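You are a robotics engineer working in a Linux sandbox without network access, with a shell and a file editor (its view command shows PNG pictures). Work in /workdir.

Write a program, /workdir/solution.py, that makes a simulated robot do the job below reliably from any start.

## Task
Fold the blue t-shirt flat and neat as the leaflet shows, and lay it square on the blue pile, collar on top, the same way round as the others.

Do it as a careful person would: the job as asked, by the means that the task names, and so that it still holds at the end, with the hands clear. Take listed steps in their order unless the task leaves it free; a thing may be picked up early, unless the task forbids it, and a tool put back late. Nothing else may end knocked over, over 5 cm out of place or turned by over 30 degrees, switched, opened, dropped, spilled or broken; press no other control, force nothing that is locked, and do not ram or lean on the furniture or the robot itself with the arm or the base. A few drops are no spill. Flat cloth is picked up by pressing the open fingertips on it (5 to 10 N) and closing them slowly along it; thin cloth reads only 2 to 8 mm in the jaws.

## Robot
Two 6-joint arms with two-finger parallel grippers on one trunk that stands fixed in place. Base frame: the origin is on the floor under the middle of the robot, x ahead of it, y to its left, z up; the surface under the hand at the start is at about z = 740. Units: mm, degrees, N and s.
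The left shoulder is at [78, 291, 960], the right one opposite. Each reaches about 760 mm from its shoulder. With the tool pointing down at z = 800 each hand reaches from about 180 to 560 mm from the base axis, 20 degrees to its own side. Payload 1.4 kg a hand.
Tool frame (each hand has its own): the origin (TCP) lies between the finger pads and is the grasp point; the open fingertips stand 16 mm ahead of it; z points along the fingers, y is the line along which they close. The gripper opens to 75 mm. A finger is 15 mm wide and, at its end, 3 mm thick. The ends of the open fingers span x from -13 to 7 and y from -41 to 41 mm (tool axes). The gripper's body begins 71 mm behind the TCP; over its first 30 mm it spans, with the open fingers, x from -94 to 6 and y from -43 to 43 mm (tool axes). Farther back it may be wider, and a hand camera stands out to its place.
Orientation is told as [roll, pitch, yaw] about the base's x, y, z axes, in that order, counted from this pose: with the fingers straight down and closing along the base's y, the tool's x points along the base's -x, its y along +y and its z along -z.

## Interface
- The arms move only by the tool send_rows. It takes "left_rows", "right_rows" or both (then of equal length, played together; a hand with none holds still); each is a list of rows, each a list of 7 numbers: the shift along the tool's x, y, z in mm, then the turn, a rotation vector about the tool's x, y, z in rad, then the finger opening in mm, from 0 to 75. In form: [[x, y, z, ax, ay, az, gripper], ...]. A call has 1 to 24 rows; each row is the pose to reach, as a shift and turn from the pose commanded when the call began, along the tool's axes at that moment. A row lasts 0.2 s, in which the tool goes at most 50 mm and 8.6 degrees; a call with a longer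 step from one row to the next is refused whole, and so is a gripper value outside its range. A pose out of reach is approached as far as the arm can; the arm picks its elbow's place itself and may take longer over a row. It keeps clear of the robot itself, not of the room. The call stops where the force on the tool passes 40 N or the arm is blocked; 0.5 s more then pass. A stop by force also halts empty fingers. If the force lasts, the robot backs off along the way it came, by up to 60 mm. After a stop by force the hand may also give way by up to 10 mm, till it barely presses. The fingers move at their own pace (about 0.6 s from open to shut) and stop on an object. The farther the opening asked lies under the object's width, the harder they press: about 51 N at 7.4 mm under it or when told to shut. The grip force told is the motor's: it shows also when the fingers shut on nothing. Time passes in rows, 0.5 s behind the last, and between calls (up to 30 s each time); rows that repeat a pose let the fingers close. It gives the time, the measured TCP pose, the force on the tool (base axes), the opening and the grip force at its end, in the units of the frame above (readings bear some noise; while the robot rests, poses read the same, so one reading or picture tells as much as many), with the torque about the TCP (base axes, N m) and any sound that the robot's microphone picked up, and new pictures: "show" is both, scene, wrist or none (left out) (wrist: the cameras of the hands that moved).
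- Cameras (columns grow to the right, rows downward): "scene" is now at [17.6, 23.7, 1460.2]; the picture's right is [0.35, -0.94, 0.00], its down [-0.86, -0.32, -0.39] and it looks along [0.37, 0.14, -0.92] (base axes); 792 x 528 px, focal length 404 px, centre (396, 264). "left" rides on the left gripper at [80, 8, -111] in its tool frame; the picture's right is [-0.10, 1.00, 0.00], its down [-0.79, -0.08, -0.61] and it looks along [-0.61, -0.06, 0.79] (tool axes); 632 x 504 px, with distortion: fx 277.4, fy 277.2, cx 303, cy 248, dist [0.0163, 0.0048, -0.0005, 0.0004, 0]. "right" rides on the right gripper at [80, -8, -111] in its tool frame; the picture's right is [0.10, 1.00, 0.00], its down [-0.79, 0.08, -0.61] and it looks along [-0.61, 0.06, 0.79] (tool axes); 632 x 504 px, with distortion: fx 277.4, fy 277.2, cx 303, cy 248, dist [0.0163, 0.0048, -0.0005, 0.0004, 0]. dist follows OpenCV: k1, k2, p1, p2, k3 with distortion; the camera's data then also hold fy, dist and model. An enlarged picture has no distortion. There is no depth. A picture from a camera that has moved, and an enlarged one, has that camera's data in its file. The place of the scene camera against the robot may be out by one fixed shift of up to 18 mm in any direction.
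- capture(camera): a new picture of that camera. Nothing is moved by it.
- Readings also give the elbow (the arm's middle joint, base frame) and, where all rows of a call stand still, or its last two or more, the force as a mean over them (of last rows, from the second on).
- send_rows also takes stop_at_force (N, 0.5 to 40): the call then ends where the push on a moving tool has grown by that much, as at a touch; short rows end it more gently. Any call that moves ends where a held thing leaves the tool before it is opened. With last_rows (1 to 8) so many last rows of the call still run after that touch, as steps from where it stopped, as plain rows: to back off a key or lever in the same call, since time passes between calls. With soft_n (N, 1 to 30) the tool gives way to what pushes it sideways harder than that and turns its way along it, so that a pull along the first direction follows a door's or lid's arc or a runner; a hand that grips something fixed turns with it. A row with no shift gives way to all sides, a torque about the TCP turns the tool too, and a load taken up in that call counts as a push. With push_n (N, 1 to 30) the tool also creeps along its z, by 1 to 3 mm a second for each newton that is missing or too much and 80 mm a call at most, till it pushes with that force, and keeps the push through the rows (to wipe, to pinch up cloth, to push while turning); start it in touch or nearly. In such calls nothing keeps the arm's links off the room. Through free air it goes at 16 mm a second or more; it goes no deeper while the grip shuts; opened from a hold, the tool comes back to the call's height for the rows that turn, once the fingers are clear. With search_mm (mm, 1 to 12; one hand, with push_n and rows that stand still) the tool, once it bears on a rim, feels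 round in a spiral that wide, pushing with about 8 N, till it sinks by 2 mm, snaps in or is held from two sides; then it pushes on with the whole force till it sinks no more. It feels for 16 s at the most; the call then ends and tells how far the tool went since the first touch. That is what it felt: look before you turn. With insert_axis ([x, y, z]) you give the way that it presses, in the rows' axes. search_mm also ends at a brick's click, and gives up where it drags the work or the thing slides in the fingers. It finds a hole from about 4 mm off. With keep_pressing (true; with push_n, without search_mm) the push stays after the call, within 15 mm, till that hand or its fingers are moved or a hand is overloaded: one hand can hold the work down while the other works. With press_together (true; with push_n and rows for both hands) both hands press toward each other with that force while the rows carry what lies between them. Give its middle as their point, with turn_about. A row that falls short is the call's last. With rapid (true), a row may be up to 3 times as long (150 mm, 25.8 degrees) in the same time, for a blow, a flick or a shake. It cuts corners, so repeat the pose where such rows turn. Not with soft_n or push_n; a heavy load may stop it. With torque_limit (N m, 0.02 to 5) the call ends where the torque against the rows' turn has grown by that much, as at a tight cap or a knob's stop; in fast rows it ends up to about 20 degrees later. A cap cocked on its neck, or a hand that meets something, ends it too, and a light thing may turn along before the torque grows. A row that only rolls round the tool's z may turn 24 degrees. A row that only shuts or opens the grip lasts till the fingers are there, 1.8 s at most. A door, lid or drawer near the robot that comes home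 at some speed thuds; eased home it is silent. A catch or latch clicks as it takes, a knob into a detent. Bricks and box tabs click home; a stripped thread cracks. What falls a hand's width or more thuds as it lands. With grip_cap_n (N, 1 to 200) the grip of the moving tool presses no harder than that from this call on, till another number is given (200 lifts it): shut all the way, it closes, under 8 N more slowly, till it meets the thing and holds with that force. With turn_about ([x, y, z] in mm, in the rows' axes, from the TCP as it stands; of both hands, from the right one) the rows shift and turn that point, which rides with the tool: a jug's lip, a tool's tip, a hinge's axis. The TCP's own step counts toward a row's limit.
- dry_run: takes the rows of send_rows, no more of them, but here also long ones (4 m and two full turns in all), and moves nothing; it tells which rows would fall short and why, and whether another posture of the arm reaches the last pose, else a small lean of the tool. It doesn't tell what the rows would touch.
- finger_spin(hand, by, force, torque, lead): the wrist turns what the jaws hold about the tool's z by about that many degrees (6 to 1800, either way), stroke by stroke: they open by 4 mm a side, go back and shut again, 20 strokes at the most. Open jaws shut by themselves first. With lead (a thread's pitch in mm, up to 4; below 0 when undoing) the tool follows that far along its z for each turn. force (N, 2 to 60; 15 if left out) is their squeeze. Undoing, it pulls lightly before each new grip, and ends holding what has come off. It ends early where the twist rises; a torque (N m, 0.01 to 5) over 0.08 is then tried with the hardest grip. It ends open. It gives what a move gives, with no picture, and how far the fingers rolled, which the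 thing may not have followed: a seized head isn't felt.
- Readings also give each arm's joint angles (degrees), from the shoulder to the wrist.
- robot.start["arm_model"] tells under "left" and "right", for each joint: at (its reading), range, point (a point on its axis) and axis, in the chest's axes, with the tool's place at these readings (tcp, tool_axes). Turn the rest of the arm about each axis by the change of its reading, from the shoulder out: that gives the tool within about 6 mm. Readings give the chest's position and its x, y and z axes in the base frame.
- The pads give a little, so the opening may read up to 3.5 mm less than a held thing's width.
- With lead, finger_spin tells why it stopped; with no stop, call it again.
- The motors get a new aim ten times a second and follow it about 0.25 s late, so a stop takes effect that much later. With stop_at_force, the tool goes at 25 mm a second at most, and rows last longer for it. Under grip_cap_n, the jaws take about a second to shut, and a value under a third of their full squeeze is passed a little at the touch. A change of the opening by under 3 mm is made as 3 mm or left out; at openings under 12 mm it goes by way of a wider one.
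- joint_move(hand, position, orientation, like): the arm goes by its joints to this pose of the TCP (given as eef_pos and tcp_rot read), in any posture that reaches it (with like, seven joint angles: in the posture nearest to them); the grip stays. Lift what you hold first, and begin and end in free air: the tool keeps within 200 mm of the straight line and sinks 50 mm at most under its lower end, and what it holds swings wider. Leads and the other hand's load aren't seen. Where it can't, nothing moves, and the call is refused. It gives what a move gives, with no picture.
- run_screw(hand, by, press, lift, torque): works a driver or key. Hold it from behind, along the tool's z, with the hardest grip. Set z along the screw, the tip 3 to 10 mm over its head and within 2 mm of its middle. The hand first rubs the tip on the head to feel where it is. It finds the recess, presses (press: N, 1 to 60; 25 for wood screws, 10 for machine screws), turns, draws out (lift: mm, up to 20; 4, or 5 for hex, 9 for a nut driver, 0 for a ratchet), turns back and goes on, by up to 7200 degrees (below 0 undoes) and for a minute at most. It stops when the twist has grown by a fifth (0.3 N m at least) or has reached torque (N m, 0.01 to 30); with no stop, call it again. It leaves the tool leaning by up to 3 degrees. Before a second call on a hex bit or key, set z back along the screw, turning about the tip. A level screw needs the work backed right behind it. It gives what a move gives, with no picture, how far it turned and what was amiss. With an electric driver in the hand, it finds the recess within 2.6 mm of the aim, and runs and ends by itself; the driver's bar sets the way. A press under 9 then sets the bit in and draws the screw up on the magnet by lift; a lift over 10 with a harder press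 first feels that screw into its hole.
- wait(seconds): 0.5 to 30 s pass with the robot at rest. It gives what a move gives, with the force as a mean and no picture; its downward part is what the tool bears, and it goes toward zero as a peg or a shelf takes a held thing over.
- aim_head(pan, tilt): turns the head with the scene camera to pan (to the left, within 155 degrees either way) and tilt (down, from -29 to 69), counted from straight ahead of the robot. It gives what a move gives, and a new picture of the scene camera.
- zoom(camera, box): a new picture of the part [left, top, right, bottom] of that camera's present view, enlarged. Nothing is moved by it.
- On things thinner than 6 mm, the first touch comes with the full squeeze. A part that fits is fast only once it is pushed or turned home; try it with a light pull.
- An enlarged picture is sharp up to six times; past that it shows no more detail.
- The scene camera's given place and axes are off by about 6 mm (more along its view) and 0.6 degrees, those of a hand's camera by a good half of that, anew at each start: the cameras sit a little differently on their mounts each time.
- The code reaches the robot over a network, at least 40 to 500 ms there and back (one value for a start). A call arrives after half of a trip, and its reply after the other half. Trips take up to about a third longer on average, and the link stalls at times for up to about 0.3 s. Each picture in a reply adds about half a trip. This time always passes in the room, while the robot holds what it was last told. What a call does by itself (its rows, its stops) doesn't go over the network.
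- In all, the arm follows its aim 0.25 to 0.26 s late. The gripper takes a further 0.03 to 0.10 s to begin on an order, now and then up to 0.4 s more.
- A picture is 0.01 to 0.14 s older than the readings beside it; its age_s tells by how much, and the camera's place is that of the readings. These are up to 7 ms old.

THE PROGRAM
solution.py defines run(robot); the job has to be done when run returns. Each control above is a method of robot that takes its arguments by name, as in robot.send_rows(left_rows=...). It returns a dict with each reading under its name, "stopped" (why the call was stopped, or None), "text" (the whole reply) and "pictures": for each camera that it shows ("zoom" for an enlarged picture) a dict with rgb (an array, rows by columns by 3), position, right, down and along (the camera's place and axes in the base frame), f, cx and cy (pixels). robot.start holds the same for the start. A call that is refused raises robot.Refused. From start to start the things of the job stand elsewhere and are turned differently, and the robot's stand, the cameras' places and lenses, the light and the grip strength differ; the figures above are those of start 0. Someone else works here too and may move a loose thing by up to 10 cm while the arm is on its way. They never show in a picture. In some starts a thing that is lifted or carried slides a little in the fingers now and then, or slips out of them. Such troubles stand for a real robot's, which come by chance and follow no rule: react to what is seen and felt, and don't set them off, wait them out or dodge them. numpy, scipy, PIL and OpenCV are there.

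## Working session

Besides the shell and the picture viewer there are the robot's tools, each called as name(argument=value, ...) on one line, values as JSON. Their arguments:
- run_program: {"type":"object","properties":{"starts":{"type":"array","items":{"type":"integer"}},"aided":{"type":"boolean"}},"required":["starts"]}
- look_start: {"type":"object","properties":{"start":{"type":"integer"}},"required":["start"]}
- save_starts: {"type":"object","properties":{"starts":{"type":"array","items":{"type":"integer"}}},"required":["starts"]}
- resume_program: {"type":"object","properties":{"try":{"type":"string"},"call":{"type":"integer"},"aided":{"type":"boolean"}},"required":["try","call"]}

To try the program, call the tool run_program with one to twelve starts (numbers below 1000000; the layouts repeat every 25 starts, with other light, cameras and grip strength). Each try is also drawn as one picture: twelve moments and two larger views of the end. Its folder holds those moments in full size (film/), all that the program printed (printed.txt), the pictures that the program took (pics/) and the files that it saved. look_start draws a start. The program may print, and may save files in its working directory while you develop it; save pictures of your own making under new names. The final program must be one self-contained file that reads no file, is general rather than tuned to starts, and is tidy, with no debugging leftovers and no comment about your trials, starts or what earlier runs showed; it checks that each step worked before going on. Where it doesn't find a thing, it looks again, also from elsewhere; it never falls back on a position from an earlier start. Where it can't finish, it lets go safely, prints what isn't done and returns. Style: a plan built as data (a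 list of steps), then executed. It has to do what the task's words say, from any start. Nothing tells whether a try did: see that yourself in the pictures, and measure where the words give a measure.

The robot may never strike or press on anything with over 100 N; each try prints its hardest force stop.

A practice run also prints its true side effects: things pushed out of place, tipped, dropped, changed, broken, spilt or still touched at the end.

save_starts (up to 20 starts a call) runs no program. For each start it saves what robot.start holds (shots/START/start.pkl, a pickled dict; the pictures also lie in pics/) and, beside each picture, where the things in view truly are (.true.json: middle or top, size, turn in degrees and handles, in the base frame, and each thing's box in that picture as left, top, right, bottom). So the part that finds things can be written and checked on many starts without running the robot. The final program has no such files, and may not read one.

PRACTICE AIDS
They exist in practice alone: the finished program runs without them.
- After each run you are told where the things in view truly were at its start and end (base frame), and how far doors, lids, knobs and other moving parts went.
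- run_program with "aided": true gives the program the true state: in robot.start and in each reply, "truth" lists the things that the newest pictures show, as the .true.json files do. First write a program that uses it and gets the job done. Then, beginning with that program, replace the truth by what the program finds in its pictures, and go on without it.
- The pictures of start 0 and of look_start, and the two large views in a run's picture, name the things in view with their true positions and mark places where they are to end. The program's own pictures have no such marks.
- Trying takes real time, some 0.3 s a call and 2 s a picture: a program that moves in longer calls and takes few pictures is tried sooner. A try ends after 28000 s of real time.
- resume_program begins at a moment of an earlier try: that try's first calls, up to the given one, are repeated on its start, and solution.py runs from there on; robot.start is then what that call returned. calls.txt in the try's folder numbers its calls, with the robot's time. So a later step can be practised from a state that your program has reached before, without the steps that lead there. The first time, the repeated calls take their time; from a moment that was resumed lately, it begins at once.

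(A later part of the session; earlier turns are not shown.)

```bash
cd /workdir/src; cat c_job.py
```

```text
# ---------------------------------------------------------------- the job

PARK = {h: (vec(130, 520 * SIDE[h], 965), ori(60 * SIDE[h])) for h in HANDS}
WORK_AREA = Spot((465, 100), 0).corners(295, 500)
GYRATION = 120.0                    # mean radius at which the table bears the pile
PACKET_Y, LANDING_Y = -75.0, 175.0  # where packet and pile lie side by side for both hands
SPREAD = {"sleeve": (330, 226), "hem": (20, 133)}       # (u, v) of the pinches on a side that lies spread out
CREASES = {"sleeve": 96.0, "hem": 90.0}                 # the v at which a side is folded
HALF_WIDTHS = {"sleeve": 88.0, "hem": 88.0}             # what should come of that
TRIES = 4


class Grip(namedtuple("Grip", "point inward opening axes")):
    """A pinch: where the inner finger stands, the way from the outer finger to it, the opening, the tool's axes."""

    def middle(self, height):
        return self.point - self.inward * self.opening / 2 + height * UP

    def lookout(self, height):
        """Over the pinch, but so far ahead that the hand's camera sees past the robot's stand."""
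        short = PLATE[1][0] + 22 - (self.middle(0) + self.axes @ CAMERA_IN_TOOL)[0]
        return self.middle(height) + (np.clip(short, 0, 30), 0, 0)

    def leaning(self, by):
        """The same with the outer finger lower, so that it bears on the cloth and gathers it."""
        return self._replace(axes=turn(np.cross(self.inward, UP), by) @ self.axes)


def glide(start, goal):
    """Spots along the steady bend that leads from the start to the goal."""
    by = wrap(goal.angle - start.angle)
    chord = goal.point - start.point
    share = np.linspace(0, 1, int(np.linalg.norm(chord) / 15) + 2)
    length = share * np.sinc(share * by / 360) / np.sinc(by / 360)
    return [Spot(start.point + turn(UP, (s - 1) * by / 2) @ chord * k, start.angle + s * by) for s, k in zip(share, length)]


def push_line(start, goal):
    """For pushing the pile along that bend: the heading into the side to push on, the push's skew, and its place."""
    by = wrap(goal.angle - start.angle)
    u, v = start.moved(0, 0, by / 2).local(goal.point)
    side = 90 * round(np.degrees(np.arctan2(v, u)) / 90)
    skew = np.arctan2(v, u) - np.radians(side)
    lever = GYRATION**2 * np.radians(by) / max(np.hypot(u, v), 1)
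    return side, np.degrees(skew), -(lever + PILE[side // 90 % 2] * np.sin(np.clip(skew, -0.2, 0.2)))


class Job:
    def __init__(self, robot):
        self.arms = Arms(robot)
        self.eyes = Eyes(robot, self.arms)
        self.picture = None                         # of the whole work area
        self.shirt = None                           # at the hem's middle
        self.first_hem = self.first_side = None     # the hem's x as found, and the side that is folded first
        self.loose = SPREAD                         # what is still to fold in on the present side
        self.creases = dict(CREASES)                # the v at which it is folded
        self.outline = OUTLINE                      # (u, v) round the shirt, later round the packet
        self.packet = self.length = None            # at its middle
        self.pile = self.home = None                # at its middle: now, and where it belongs
        self.top, self.print_to_pile = PILE[2], (PRINT_TO_PILE, 0, 0)
        self.attempt = 0                            # at the present step

    # ------------------------------------------------------------ finding things

    def survey(self):
        self.arms.travel(PARK)
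        self.eyes.look_elsewhere()
        self.picture = self.eyes.zoom(WORK_AREA)

    def locate(self):
        cam = self.eyes.corrected(self.picture)
        mark, score = View(cam, self.top).find_print()
        log("pile", mark, score)  # DEV
        if score < 0.5:
            return False
        self.set_pile(mark.moved(*self.print_to_pile))
        view = View(cam, 2).without(self.pile)
        piece = view.piece()
        if piece is None:
            return False
        self.shirt, score = view.match_outline(OUTLINE, Spot((piece.min(0) + piece.max(0)) / 2, 0).moved(-NECK / 2))
        log("shirt", self.shirt, score)  # DEV
        self.first_hem, self.first_side = self.shirt.point[0], -1 if self.shirt.point[1] > 0 else 1
        frame = turn(vec(0, 1, 0), 30)      # the leaflet leans back behind the shirt's left shoulder
        self.arms.obstacles["leaflet"] = (self.shirt.at(NECK - 20, 395) + frame @ vec(50, 0, 150), frame, vec(50, 300, 160))
        return score > 0.4

    def set_pile(self, spot):
        self.pile = spot
        self.arms.obstacles["pile"] = (spot.point, turn(UP, spot.angle), vec(*PILE[:2], self.top))

    def calibrate(self):
        """Set the camera's height by the shirt's size, and its place by the fingertips held over the shirt."""
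        view = View(self.eyes.corrected(self.picture), 2)
        scale = max(np.arange(0.955, 1.046, 0.005), key=lambda s: view.match_outline(OUTLINE * s, self.shirt, 8, 1)[1])
        self.eyes.error[2] += (view.cam["position"][2] - view.z) * (1 - 1 / scale)
        for ahead in (430, 460, 400):
            tips = {h: self.shirt.at(ahead - self.shirt.point[0], 70 * SIDE[h]) for h in HANDS}
            tips = {h: p + (view.cam["position"] - p) * 0.105 for h, p in tips.items()}
            axes = {h: turn(vec(0, 1, 0), 12) @ ori(-90 * SIDE[h], 35) for h in HANDS}
            self.arms.travel({h: (tips[h], axes[h]) for h in HANDS}, dict.fromkeys(HANDS, 0))
            errors = [e for h in HANDS if (e := self.eyes.fingertip_error(*self.arms.measured(h))) is not None]
            log("scale", scale, "tips", errors)  # DEV
            if len(errors) == 2 and np.linalg.norm(errors[0] - errors[1]) < 32:
                self.eyes.error += np.mean(errors, 0)
                return
        print("The fingertips were not seen clearly; going on with the camera's given place.")

    def look(self, spot, half_length, half_width, height):
        """Take the arms out of the way and look at the cloth about this spot."""
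        self.arms.travel(PARK)
        for area in (spot.corners(half_length, half_width), WORK_AREA, WORK_AREA):
            view = self.eyes.view(area, height).without(self.pile)
            if view.piece() is not None:
                return view
            self.eyes.look_elsewhere()
        raise Failed("the shirt is not in sight")

    def seen_pile(self):
        """Where the print on its top shirt shows the pile to be, or None."""
        view = self.eyes.view(self.pile.corners(250, 250), self.top)
        mark, score = view.match_print(self.pile.moved(*-np.array(self.print_to_pile)), 120, 45)
        log("pile", mark.moved(*self.print_to_pile), score)  # DEV
        return mark.moved(*self.print_to_pile) if score > 0.55 else None

    def find_pile(self):
        self.arms.travel(PARK)
        for _ in range(TRIES):
            if spot := self.seen_pile():
                return self.set_pile(spot)
            self.eyes.look_elsewhere()
        raise Failed("the pile is not in sight")

    def pile_moved(self):
        """A glance past the arms: True if the pile is not where it was."""
        spot = self.seen_pile()
        moved = spot is not None and not spot.near(self.pile, 15, 8)
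        if moved:
            self.set_pile(spot)
        return moved

    def find_packet(self, trust=2.0):
        """Measure the folded shirt on the table; the way it is thought to point counts so many times more."""
        view = self.look(self.packet, 230, 230, 20)
        piece = view.piece()
        middle, _, angle = cv2.minAreaRect(piece[:, :2].astype(np.float32))
        spots = [Spot(middle, self.packet.angle + wrap(angle - self.packet.angle, 90) + by) for by in (0, 90, 180, -90)]
        log("signs", view.collar_signs(spots))  # DEV
        spot = spots[np.argmax(view.collar_signs(spots) * (trust, 1, 1, 1))]
        spot, widths = view.band(spot, np.linspace(-80, 60, 11))
        across = spot.at(0, np.linspace(-60, 60, 13))
        fold, collar = np.median(view.reach(across, -spot.u)), view.reach(across, spot.u).max()
        self.length = fold + collar - P("LB", 6)
        self.packet = spot.moved(self.length / 2 - fold)
        self.outline = np.c_[self.packet.local(piece[::4])]
        log("packet", self.packet, "length", self.length, widths)  # DEV
        if widths.max() > 235 or not 170 < self.length < 270:
            raise Failed("the shirt does not lie folded to the size of the pile")

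    # ------------------------------------------------------------ taking and leaving cloth

    def grip_at(self, hand, point, inward, opening, leans, spread, ahead, other=None):
        """The roomiest pinch that closes within the spread of the inward heading and points about so far ahead."""
        off, flip, tilt, lean = grid(np.arange(-spread, spread + 1, 5.0), [-90, 90], np.arange(-35, 38, 5.0), leans)
        ways = np.array([heading(inward + a) for a in off])
        axes = turn(np.cross(ways, UP) * lean[:, None], 1) @ ori(inward + off + flip, tilt)
        eye = axes @ CAMERA_IN_TOOL     # the stand must not hide the fingertips from the hand's camera
        hidden = PLATE[1][0] - point[0] + 18 - eye[:, 0] * np.minimum(85 / eye[:, 2], 1)
        middle = point - ways * opening / 2
        away = (point - arm_base(hand)) * (1, 1, 0)     # the cloth may prove to lie a little farther off
        tips = np.stack([middle - 4 * UP, point - 4 * UP + 0 * ways, middle + 50 * UP,
                         middle + 18 * away / np.linalg.norm(away) + 25 * UP], 1)
        balls = other and posture(OTHER[hand], np.array([other.point] * 2 + [other.lookout(30)] * 2), other.axes)[2]
        cost = (abs(off) + 0.3 * abs(tilt * np.sign(axes[:, 0, 0]) + ahead) + 25 * (axes[:, 0, 0] > 0)
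                + 3 * (max(leans) - lean) + 500 * (hidden > 8) + 0.5 * np.maximum(hidden + 15, 0))
        i, room = self.arms.choose(hand, tips, np.repeat(axes[:, None], 4, 1), cost, balls)
        log("grip", hand, point, "off", off[i], "yaw", inward + off[i] + flip[i], "tilt", tilt[i], "lean", lean[i], "gap", other and round(arm_gap(posture(hand, point, axes[i])[2], balls[0])), "room", round(room))  # DEV
        return Grip(point, ways[i], opening, axes[i])

    def sight(self, hand, grip, picture, outline, height):
        """The pinch moved to where the hand's own picture shows the cloth, but clear of the robot's stand."""
        near = outline[np.linalg.norm(outline - grip.point, axis=1) < 105]
        offset, score = self.eyes.from_hand(hand, picture, height).match_edge(near) if len(near) else (None, 0)
        log("sighted", hand, offset, score, "h", height)  # DEV
        _D.setdefault("sights", []).append((hand, grip.point, outline, height, picture, self.eyes.mounts)); _pk.dump(_D["sights"], open("sights.pkl", "wb"))  # DEV
        if score < 0.12:
            raise Missed("the cloth's edge is not where it was seen")
        offsets = offset + np.outer(np.linspace(0, max(-offset[0], 0), 12), (1, 0, 0))
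        room = self.arms.slack(hand, grip.middle(-4) + offsets, grip.axes)[0]
        return grip._replace(point=grip.point + offsets[np.argmax(room >= min(room.max() - 2, 0))])

    def set_down(self, grips, thickness, force):
        """Press the open fingertips on the cloth."""
        arms = self.arms
        heights = (thickness + 14, thickness + 14, 8 + thickness / 5)
        arms.move({h: [(g.middle(z + arms.droop(h, g.opening)), g.axes, g.opening) for z in heights] for h, g in grips.items()})
        arms.press(grips, force)

    def close(self, grips):
        """Draw the outer fingers along the table to the inner ones."""
        arms, shares = self.arms, np.minimum(np.arange(1, 10) / 7, 1)
        ways = {h: g.inward * g.opening / 2 + (arms.droop(h, 0) - arms.droop(h, g.opening)) * UP for h, g in grips.items()}
        ends = {h: arms.aim[h][0] + ways[h] for h in grips}
        if not arms.move({h: [(ends[h] - ways[h] * (1 - s), None, g.opening * (1 - s)) for s in shares] for h, g in grips.items()}):
            arms.move({h: [(ends[h] + 2 * UP, None, 0)] for h in grips}, step=4, hold=3)

    def place(self, planned, outline, thickness, force):
        """Set the open fingers on the cloth where the hands' own pictures show it. Gives these pinches."""
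        arms = self.arms
        arms.move({h: [(g.lookout(thickness + 16 + arms.droop(h, 75)), g.axes, 75)] * 2 for h, g in planned.items()}, show="wrist")
        pictures = arms.last["pictures"]
        first = {h: self.sight(h, g, pictures[h], outline, 3) for h, g in planned.items()}
        self.set_down(first, thickness, force)
        # The pictures are slanted, so they tell more once the table's height has been felt.
        grips = {h: self.sight(h, g, pictures[h], outline, arms.ground[h] - TABLE + 1) for h, g in planned.items()}
        if astray := [h for h in grips if np.linalg.norm(grips[h].point - first[h].point) > 4]:
            arms.shift(dict.fromkeys(astray, 22 * UP))
            self.set_down({h: grips[h] for h in astray}, thickness, force)
        return grips

    def hover(self, grips, thickness):
        self.arms.travel({h: (g.lookout(thickness + 50), g.axes) for h, g in grips.items()}, dict.fromkeys(grips, 75))

    def pinch(self, planned, outline, thickness, force=4.5):
        """Take the cloth by its edge. Gives how far from the plan each hand found it."""
        arms, empty, grips = self.arms, list(planned), {}
        self.hover(planned, thickness)
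        for lean, more, least in ((0, 0, 1.65), (-2.5, 2, 1.65), (2.5, 4, 0.8)):
            grips.update(self.place({h: planned[h].leaning(lean) for h in empty}, outline, thickness, force + more))
            self.close({h: grips[h] for h in empty})
            if not (empty := [h for h in empty if not arms.holds(h, least)]):
                return {h: grips[h].point - planned[h].point for h in grips}
            log("MISSED", empty)  # DEV
            arms.shift(dict.fromkeys(empty, (thickness + 22) * UP), gap=25, hold=1)
        raise Missed("the cloth could not be pinched")

    def play(self, poses, **options):
        """Carry the cloth along {hand: poses}. If one hand loses it, the other lays it back or, late on, goes on."""
        arms = self.arms
        whole = {h: [(*arms.aim[h], None), *path] for h, path in poses.items()}
        played, holding = arms.move(poses, **options), list(filter(arms.holds, poses))
        if len(holding) == len(poses) and played:
            return
        if 0 < len(holding) < len(poses):
            tips = np.array([tip for tip, _, _ in whole[holding[0]]])
            place = np.linalg.norm(tips - arms.aim[holding[0]][0], axis=1).argmin()
            early = place < 0.4 * len(tips) and tips[0, 2] < TABLE + 60
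            log("LOST", holding, place, early)  # DEV
            if arms.move({h: path[place::-1] if early else path[place:] for h, path in whole.items()}) and not early:
                return
        raise Missed("the cloth was not carried all the way")
< truncated lines 254-384 >
...ine)
        if short < 10:
            return
        start, choices = self.shirt.at(NECK - 26), []
        tips = self.shirt.at(*grid(NECK - 26 + vec(0, short), [0], [0, 50]))
        tilt, spin = grid(np.arange(0, 61, 5.0), np.arange(-90, 91, 15.0))
        for h in HANDS:
            way = start - arm_base(h)
            axes = ori(np.degrees(np.arctan2(way[1], way[0])), tilt, spin)
            i, room = self.arms.choose(h, tips, np.repeat(axes[:, None], 4, 1), 0.3 * tilt + 0.05 * abs(spin))
            choices.append((min(room, 15) - tilt[i] / 10, h, axes[i]))
        _, hand, axes = max(choices)
        log("drag", hand, short, "room", _)  # DEV
        self.arms.travel({hand: (start + 50 * UP, axes)}, {hand: 0})
        self.arms.move({hand: [(start + 9 * UP, None, None)]})
        self.arms.press([hand], 4)
        self.arms.shift({hand: (short + 4) * self.shirt.u}, step=8)
        self.arms.lift([hand])
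        self.arms.shift({hand: -short * self.shirt.u})      # back out from beside the leaflet
        self.shirt = self.shirt.moved(short)

    def corner_is_clear(self, line):
        return self.side_is_in(1) and self.too_near(line) < 20

    def hem_is_clear(self, line):
        self.find_strip()
        return self.too_near(line) < 14

    # ------------------------------------------------------------ hem to collar

    def facing(self, spot, pitch=0.0):
        """Axes for two hands that face each other across the spot and close along its u."""
        return {h: turn(spot.v, pitch) @ ori(spot.angle - 90 * SIDE[h], 30) for h in HANDS}

    def fold_hem(self):
        """Both hands raise the hem, draw the strip in, and lay the hem on the collar."""
        shirt, axes = self.shirt, self.facing(self.shirt)
        edge = self.outline[self.outline[:, 0] < 60, 1]
        across = {h: np.clip((edge * SIDE[h]).max(initial=0) - 20, 56, 64) * SIDE[h] for h in HANDS}
        offsets = self.pinch({h: Grip(shirt.at(32, across[h]), shirt.u, 36, axes[h]).leaning(P("HL", 6)) for h in HANDS},
                             shirt.at(*self.outline.T), 14)
        top = Spot((230, np.clip(shirt.point[1], -40, 40)), shirt.angle)
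        tops = {h: top.at(0, across[h]) + offsets[h] for h in HANDS}
        self.carry({h: np.linspace(self.arms.aim[h][0], tops[h] + 190 * UP, 9)[1:] for h in HANDS}, step=20)
        view = self.eyes.view(top.moved(260).corners(130, 150), 4)
        lying, score = view.match_outline(self.outline[self.outline[:, 0] > 330], top.moved(305 - NECK), 50, 9)
        log("collar", np.array(top.local(lying.at(NECK))), lying.angle - top.angle, score)  # DEV
        end = lying.moved(self.outline[:, 0].max() - P("HS", 64))
        t = np.linspace(0, np.pi / 2, 13)[1:]
        self.packet = end.moved(-70)
        self.lay({h: tops[h] + np.outer(np.sin(t), end.at(0, across[h]) - top.at(0, across[h]))
                  + np.outer(30 + 160 * np.cos(t), UP) for h in HANDS},
                 dict.fromkeys(HANDS, 25 * end.u), 24, self.facing(end, 15))

    def hem_is_up(self):
        if self.packet is None:
            self.find_strip()
            return False
        self.find_packet(trust=20)
        return True

    # ------------------------------------------------------------ turned over, on the pile

    def turned(self):
        return Spot((max(self.first_hem + 92, 350), PACKET_Y), 183)

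    def steer(self, start, goal, height, force):
        """One hand's open fingertips bear on the packet at the start, and shift and turn it to the goal."""
        arms, choices = self.arms, []
        share = np.r_[0, np.linspace(0, 1, 26), 1]
        tips = start.at(0, 0, height + 14) + np.outer(share, goal.point - start.point)
        tips[[0, -1], 2] += 60
        way, first = grid([-1, 1], np.arange(-180, 180, 10.0))
        by = way * (way * (goal.angle - start.angle) % 360)
        by += 0.1 * by + np.clip(by / 4, -5, 5)      # the cloth trails the fingers
        axes = ori(first[:, None] + np.outer(by, share))
        for h in HANDS:
            i, room = arms.choose(h, tips, axes, abs(by) / 10 + abs(wrap(first - start.angle, 180)) / 5)
            choices.append((min(room, 15) - abs(by[i]) / 10, h, i))
        _, hand, i = max(choices)
        log("twirl", hand, by[i], "first", first[i], "room", _ + abs(by[i]) / 10)  # DEV
        arms.travel({hand: (tips[0], axes[i, 0])}, {hand: 75})
        arms.move({hand: [(tips[1], None, None)]})
        arms.press([hand], force)
        tips[1:-1, 2] = arms.aim[hand][0][2]
        arms.move({hand: [(tip, a, None) for tip, a in zip(tips[1:-1], axes[i, 1:-1])]}, step=P("NS", 12), smooth=True, hold=2)
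        arms.lift([hand], 70)

    def turn_round(self):
        """Turn the packet so that its fold lies away from the robot."""
        self.steer(self.packet, self.turned(), 0, P("TF", 6.5) + 2.5 * self.attempt)
        self.packet = self.turned()

    def is_turned(self):
        self.find_packet()
        return self.packet.near(self.turned(), 35 + 5 * self.attempt, 14 + 7 * self.attempt)

    def slide(self, goal, leans, clearance):
        """The left hand's open fingers push the pile over the table by one of its sides."""
        pile, arms = self.pile, self.arms
        side, _, offset = push_line(pile, goal)
        half, across = PILE[:2][::-1 if side % 180 else 1]
        offset = np.clip(offset, 58 - across, across - 58)
        way = glide(pile, goal)
        if len(way) > 12 and abs(goal.angle - pile.angle) > 16 and self.attempt < 2:
            way = way[:int(0.6 * len(way)) + 1]     # the pile strays in a long bend: stop for another look
        faces = [s.moved(0, 0, side).moved(-half - P("PG", 6), offset) for s in way]
        faces = [faces[0].moved(-clearance)] * 2 + faces + [faces[-1].moved(-24)] * 2
        tips = np.array([f.point for f in faces])
        tips[[0, -1], 2] += self.top + 45
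        lean, roll = grid(leans, np.arange(-25, 26, 5))
        axes = ori(np.array([f.angle for f in faces]), lean[:, None], 180)
        axes = np.array([[turn(f.u, r) for f in faces] for r in roll]) @ axes
        del arms.obstacles["pile"]
        i, room = arms.choose("left", tips, axes, 0.3 * abs(lean - leans[0]) + 3 * abs(roll))
        log("slide", pile, goal, "side", side, "skew", _, "offset", offset, "lean", lean[i], "roll", roll[i], "room", round(room))  # DEV
        self.set_pile(pile)
        if room < -30:
            raise Failed("the hand has no room to slide the pile")
        opening = min(75, 750 / max(abs(roll[i]), 1))      # the higher fingertip still meets the lowest shirt
        arms.travel({"left": (tips[0], axes[i, 0])}, {"left": opening})
        if self.pile_moved():
            raise Missed("the pile has been moved")
        self.home = self.home or pile
        arms.move({"left": [(tips[1] + (8 + arms.droop("left", opening)) * UP, None, None)]}, step=20)
        arms.press(["left"], 3)
        if arms.ground["left"] > TABLE + 13:
            raise Missed("the fingers came down on something beside the pile")
        tips[1:-1, 2] = arms.measured("left")[0][2] + P("PH", 5.5)
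        arms.move({"left": [(tip, a, None) for tip, a in zip(tips[1:-2], axes[i, 1:-2])]}, step=16, smooth=True)
        self.set_pile(way[-1])
        arms.move({"left": [(tips[-2], None, None)]})
        arms.lift(["left"], tips[-1, 2] - tips[-2, 2])

    def fetch_pile(self):
        """The pile stands beyond the right hand's reach: slide it nearer, to where a straight push brings it."""
        def effort(spot):
            side, skew, offset = push_line(self.pile, spot)
            x = spot.point[0]
            return np.linalg.norm([side + 90, skew / 4, offset / 45, (x - 410) / 50, max(355 - x, 0) / 30, (spot.angle + 3) / 12])
        self.find_pile()
        spots = [Spot((x, LANDING_Y), angle) for angle in range(-24, 21, 2)
                 for x in np.arange(self.first_hem + 120, min(self.first_hem + 290, 526), 5)]
        self.slide(min(spots, key=effort), [0, -10, 10, -20, 20, -30], 30)

    def pile_is_near(self):
        self.find_pile()
        return self.pile.point[1] < LANDING_Y + 50 and abs(self.pile.angle) < 35

    def way_over(self, fold, depth):
        """Both hands' poses from the pinch at the fold, up, and down onto the pile from its collar's end."""
        end = self.pile.moved(depth - self.length / 2 + P("DU", -4))
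        high = PILE[2] + self.length - depth + P("CLR", 18)
        t = np.linspace(0, 1, 13)
        along, height = 100 * (2 - np.sin(t * np.pi / 2) - t), PILE[2] + P("EZ", 22) + 72 * (np.cos(t * np.pi / 2) + 1 - t)
        stations = [(fold.moved(-5), 0, 8, 0), (fold.moved(-depth), 0, 8, 0), (fold.moved(-depth - 20), 80, 8, 0.2),
                    (fold.moved(-depth - 50), high, 0, 0.7), (end.moved(205), high, 0, 1)]
        pitch = np.interp(end.at(0, vec(-60, 60))[:, 0].min(), (215, 260), (12, -P("EP", 10)))     # clear of the stand
        stations += [(end.moved(a), z, pitch * s, 1 - s) for a, z, s in zip(along, height, t)]
        return self.abreast(stations, np.interp(range(len(stations)), (1, 4), (P("FV", 60), P("FV2", 63))))

    def turn_over(self):
        """Both hands lift the packet by its fold and lay it on the pile, face up."""
        fold, opening = Spot(self.packet.at(-self.length / 2), wrap(self.packet.angle + 180)), P("FO", 44)
        poses = self.way_over(fold, opening - 8)
        self.pinch({h: Grip(poses[h][1][0], -fold.u, opening, poses[h][1][1]) for h in HANDS},
                   self.packet.at(*self.outline.T), 40)
        self.play({h: poses[h][2:5] for h in HANDS}, step=25, hold=1)
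        if self.pile_moved():
            poses = self.way_over(fold, opening - 8)
        self.play({h: poses[h][4:] for h in HANDS}, show="wrist")
        if high := {h: (3 - sag) * UP for h in HANDS if (sag := self.arms.sag(h)) > 6}:
            self.arms.shift(high)
        self.eyes.view(self.pile.corners(190, 190), 66)  # DEV
        self.let_go(dict.fromkeys(HANDS, -P("SW", 25) * self.pile.u), P("REL", 30))

    def is_over(self):
        self.arms.travel(PARK)
        if self.eyes.view(self.packet.corners(230, 230), 20).without(self.pile).piece() is not None:
            self.find_packet()
            return False
        self.top = PILE[2] + THICK
        self.set_pile(self.pile)
        self.find_on_pile()
        return True

    def find_on_pile(self):
        """Find the packet on the pile by its print. Gives the area of cloth that shows beyond both."""
        self.arms.travel(PARK)
        for _ in range(TRIES):
            view = self.eyes.view(self.pile.corners(190, 190), self.top)
            mark, score = view.match_print(self.pile, 90, 40)
            if score > 0.5:
                self.print_to_pile = (*mark.local(self.pile.point), self.pile.angle - mark.angle)
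                self.packet = mark.moved(PRINT_TO_COLLAR - self.length / 2, 4)
                jut = opened(view.without(self.pile).without(self.pile, 25, PILE[2], self.top).cloth, 5)
                log("on pile", np.array(self.pile.local(mark.point)), wrap(mark.angle - self.pile.angle), score, "jut", jut[view.index(self.pile.at(*grid(range(-180, 181), range(-160, 161))))].sum())  # DEV
                return jut[view.index(self.pile.at(*grid(range(-180, 181), range(-160, 161))))].sum()
            self.eyes.look_elsewhere()
        raise Failed("the shirt does not lie face up on the pile")

    def square_up(self):
        """If the packet lies askew, draw it straight by the part that goes ahead."""
        if not self.packet.near(self.pile, P("SD", 13), P("SA", 8)):
            lead = np.clip(5 * self.packet.local(self.pile.point)[0], -50, 55)
            self.steer(self.packet.moved(lead), self.pile.moved(lead), self.top - 14, P("SF", 4.5))

    def is_square(self):
        return self.find_on_pile() < 300 and self.packet.near(self.pile, 14 + 3 * self.attempt, 8.5 + self.attempt)

    def return_pile(self):
        def effort(spot):
            _, skew, offset = push_line(self.pile, spot)
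            astray = np.linalg.norm(spot.point - self.home.point)
            return np.linalg.norm([skew / 5, offset / 30, astray / 8, (spot.angle - self.home.angle) / 8])
        spots = [self.home.moved(u, 0, by) for u in range(-15, 16, 3) for by in range(-12, 13, 2)]
        self.slide(min(spots, key=effort), P("RL", [20, 30, 10, 0]), 48)

    def pile_is_home(self):
        self.find_pile()
        log("home", np.array(self.home.local(self.pile.point)), self.pile.angle - self.home.angle)  # DEV
        return self.pile.near(self.home, 35, 20)

    def perform(self, step):
        """Act and check, again while the check finds things as they were."""
        reason = "it did not come out right"
        for self.attempt in range(TRIES):
            try:
                step.act(self, *step.arguments)
            except Missed as trouble:
                log("RETRY", trouble)  # DEV
                reason = trouble
                self.withdraw()
            if step.check(self, *step.arguments):
                return
            log("AGAIN", step.name)  # DEV
        raise Failed(reason)


# What is done, how it is checked, what both are given, and whether it is done even after a failure.
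Step = namedtuple("Step", "name act check arguments always", defaults=[(), False])

PLAN = [
    Step("find the shirt and the pile", Job.survey, Job.locate),
    Step("set the camera by the fingertips", Job.calibrate, Job.locate),
    Step("fold the first side and sleeve in", Job.fold_side, Job.side_is_in, (1,)),
    Step("make room at the other corner", Job.draw_clear, Job.corner_is_clear, (184,)),
    Step("fold the second side and sleeve in", Job.fold_side, Job.side_is_in, (-1,)),
    Step("make room at the hem", Job.draw_clear, Job.hem_is_clear, (240,)),
    Step("fold the hem to the collar", Job.fold_hem, Job.hem_is_up),
    Step("turn the packet round", Job.turn_round, Job.is_turned),
    Step("slide the pile within reach of both hands", Job.fetch_pile, Job.pile_is_near),
    Step("turn the packet over onto the pile", Job.turn_over, Job.is_over),
    Step("set it square on the pile", Job.square_up, Job.is_square),
    Step("slide the pile back to its place", Job.return_pile, Job.pile_is_home, always=True),
]


def run(robot):
    job, undone = Job(robot), []
    first = dev_begin(job, robot)  # DEV
    for step in PLAN:
        if dev_step(job, PLAN.index(step), first, step.name): continue  # DEV
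        if undone and not (step.always and job.home):
            undone += [] if step.always else [step.name]
            continue
        try:
            job.perform(step)
        except (Failed, robot.Refused) as trouble:
            log("FAILED", step.name, trouble)  # DEV
            print(f"Could not {step.name}: {trouble}.")
            undone.append(step.name)
            with suppress(Failed, robot.Refused):
                job.withdraw()
    print("Not done: " + "; ".join(undone) if undone else "The shirt is folded and lies on the pile.")
```

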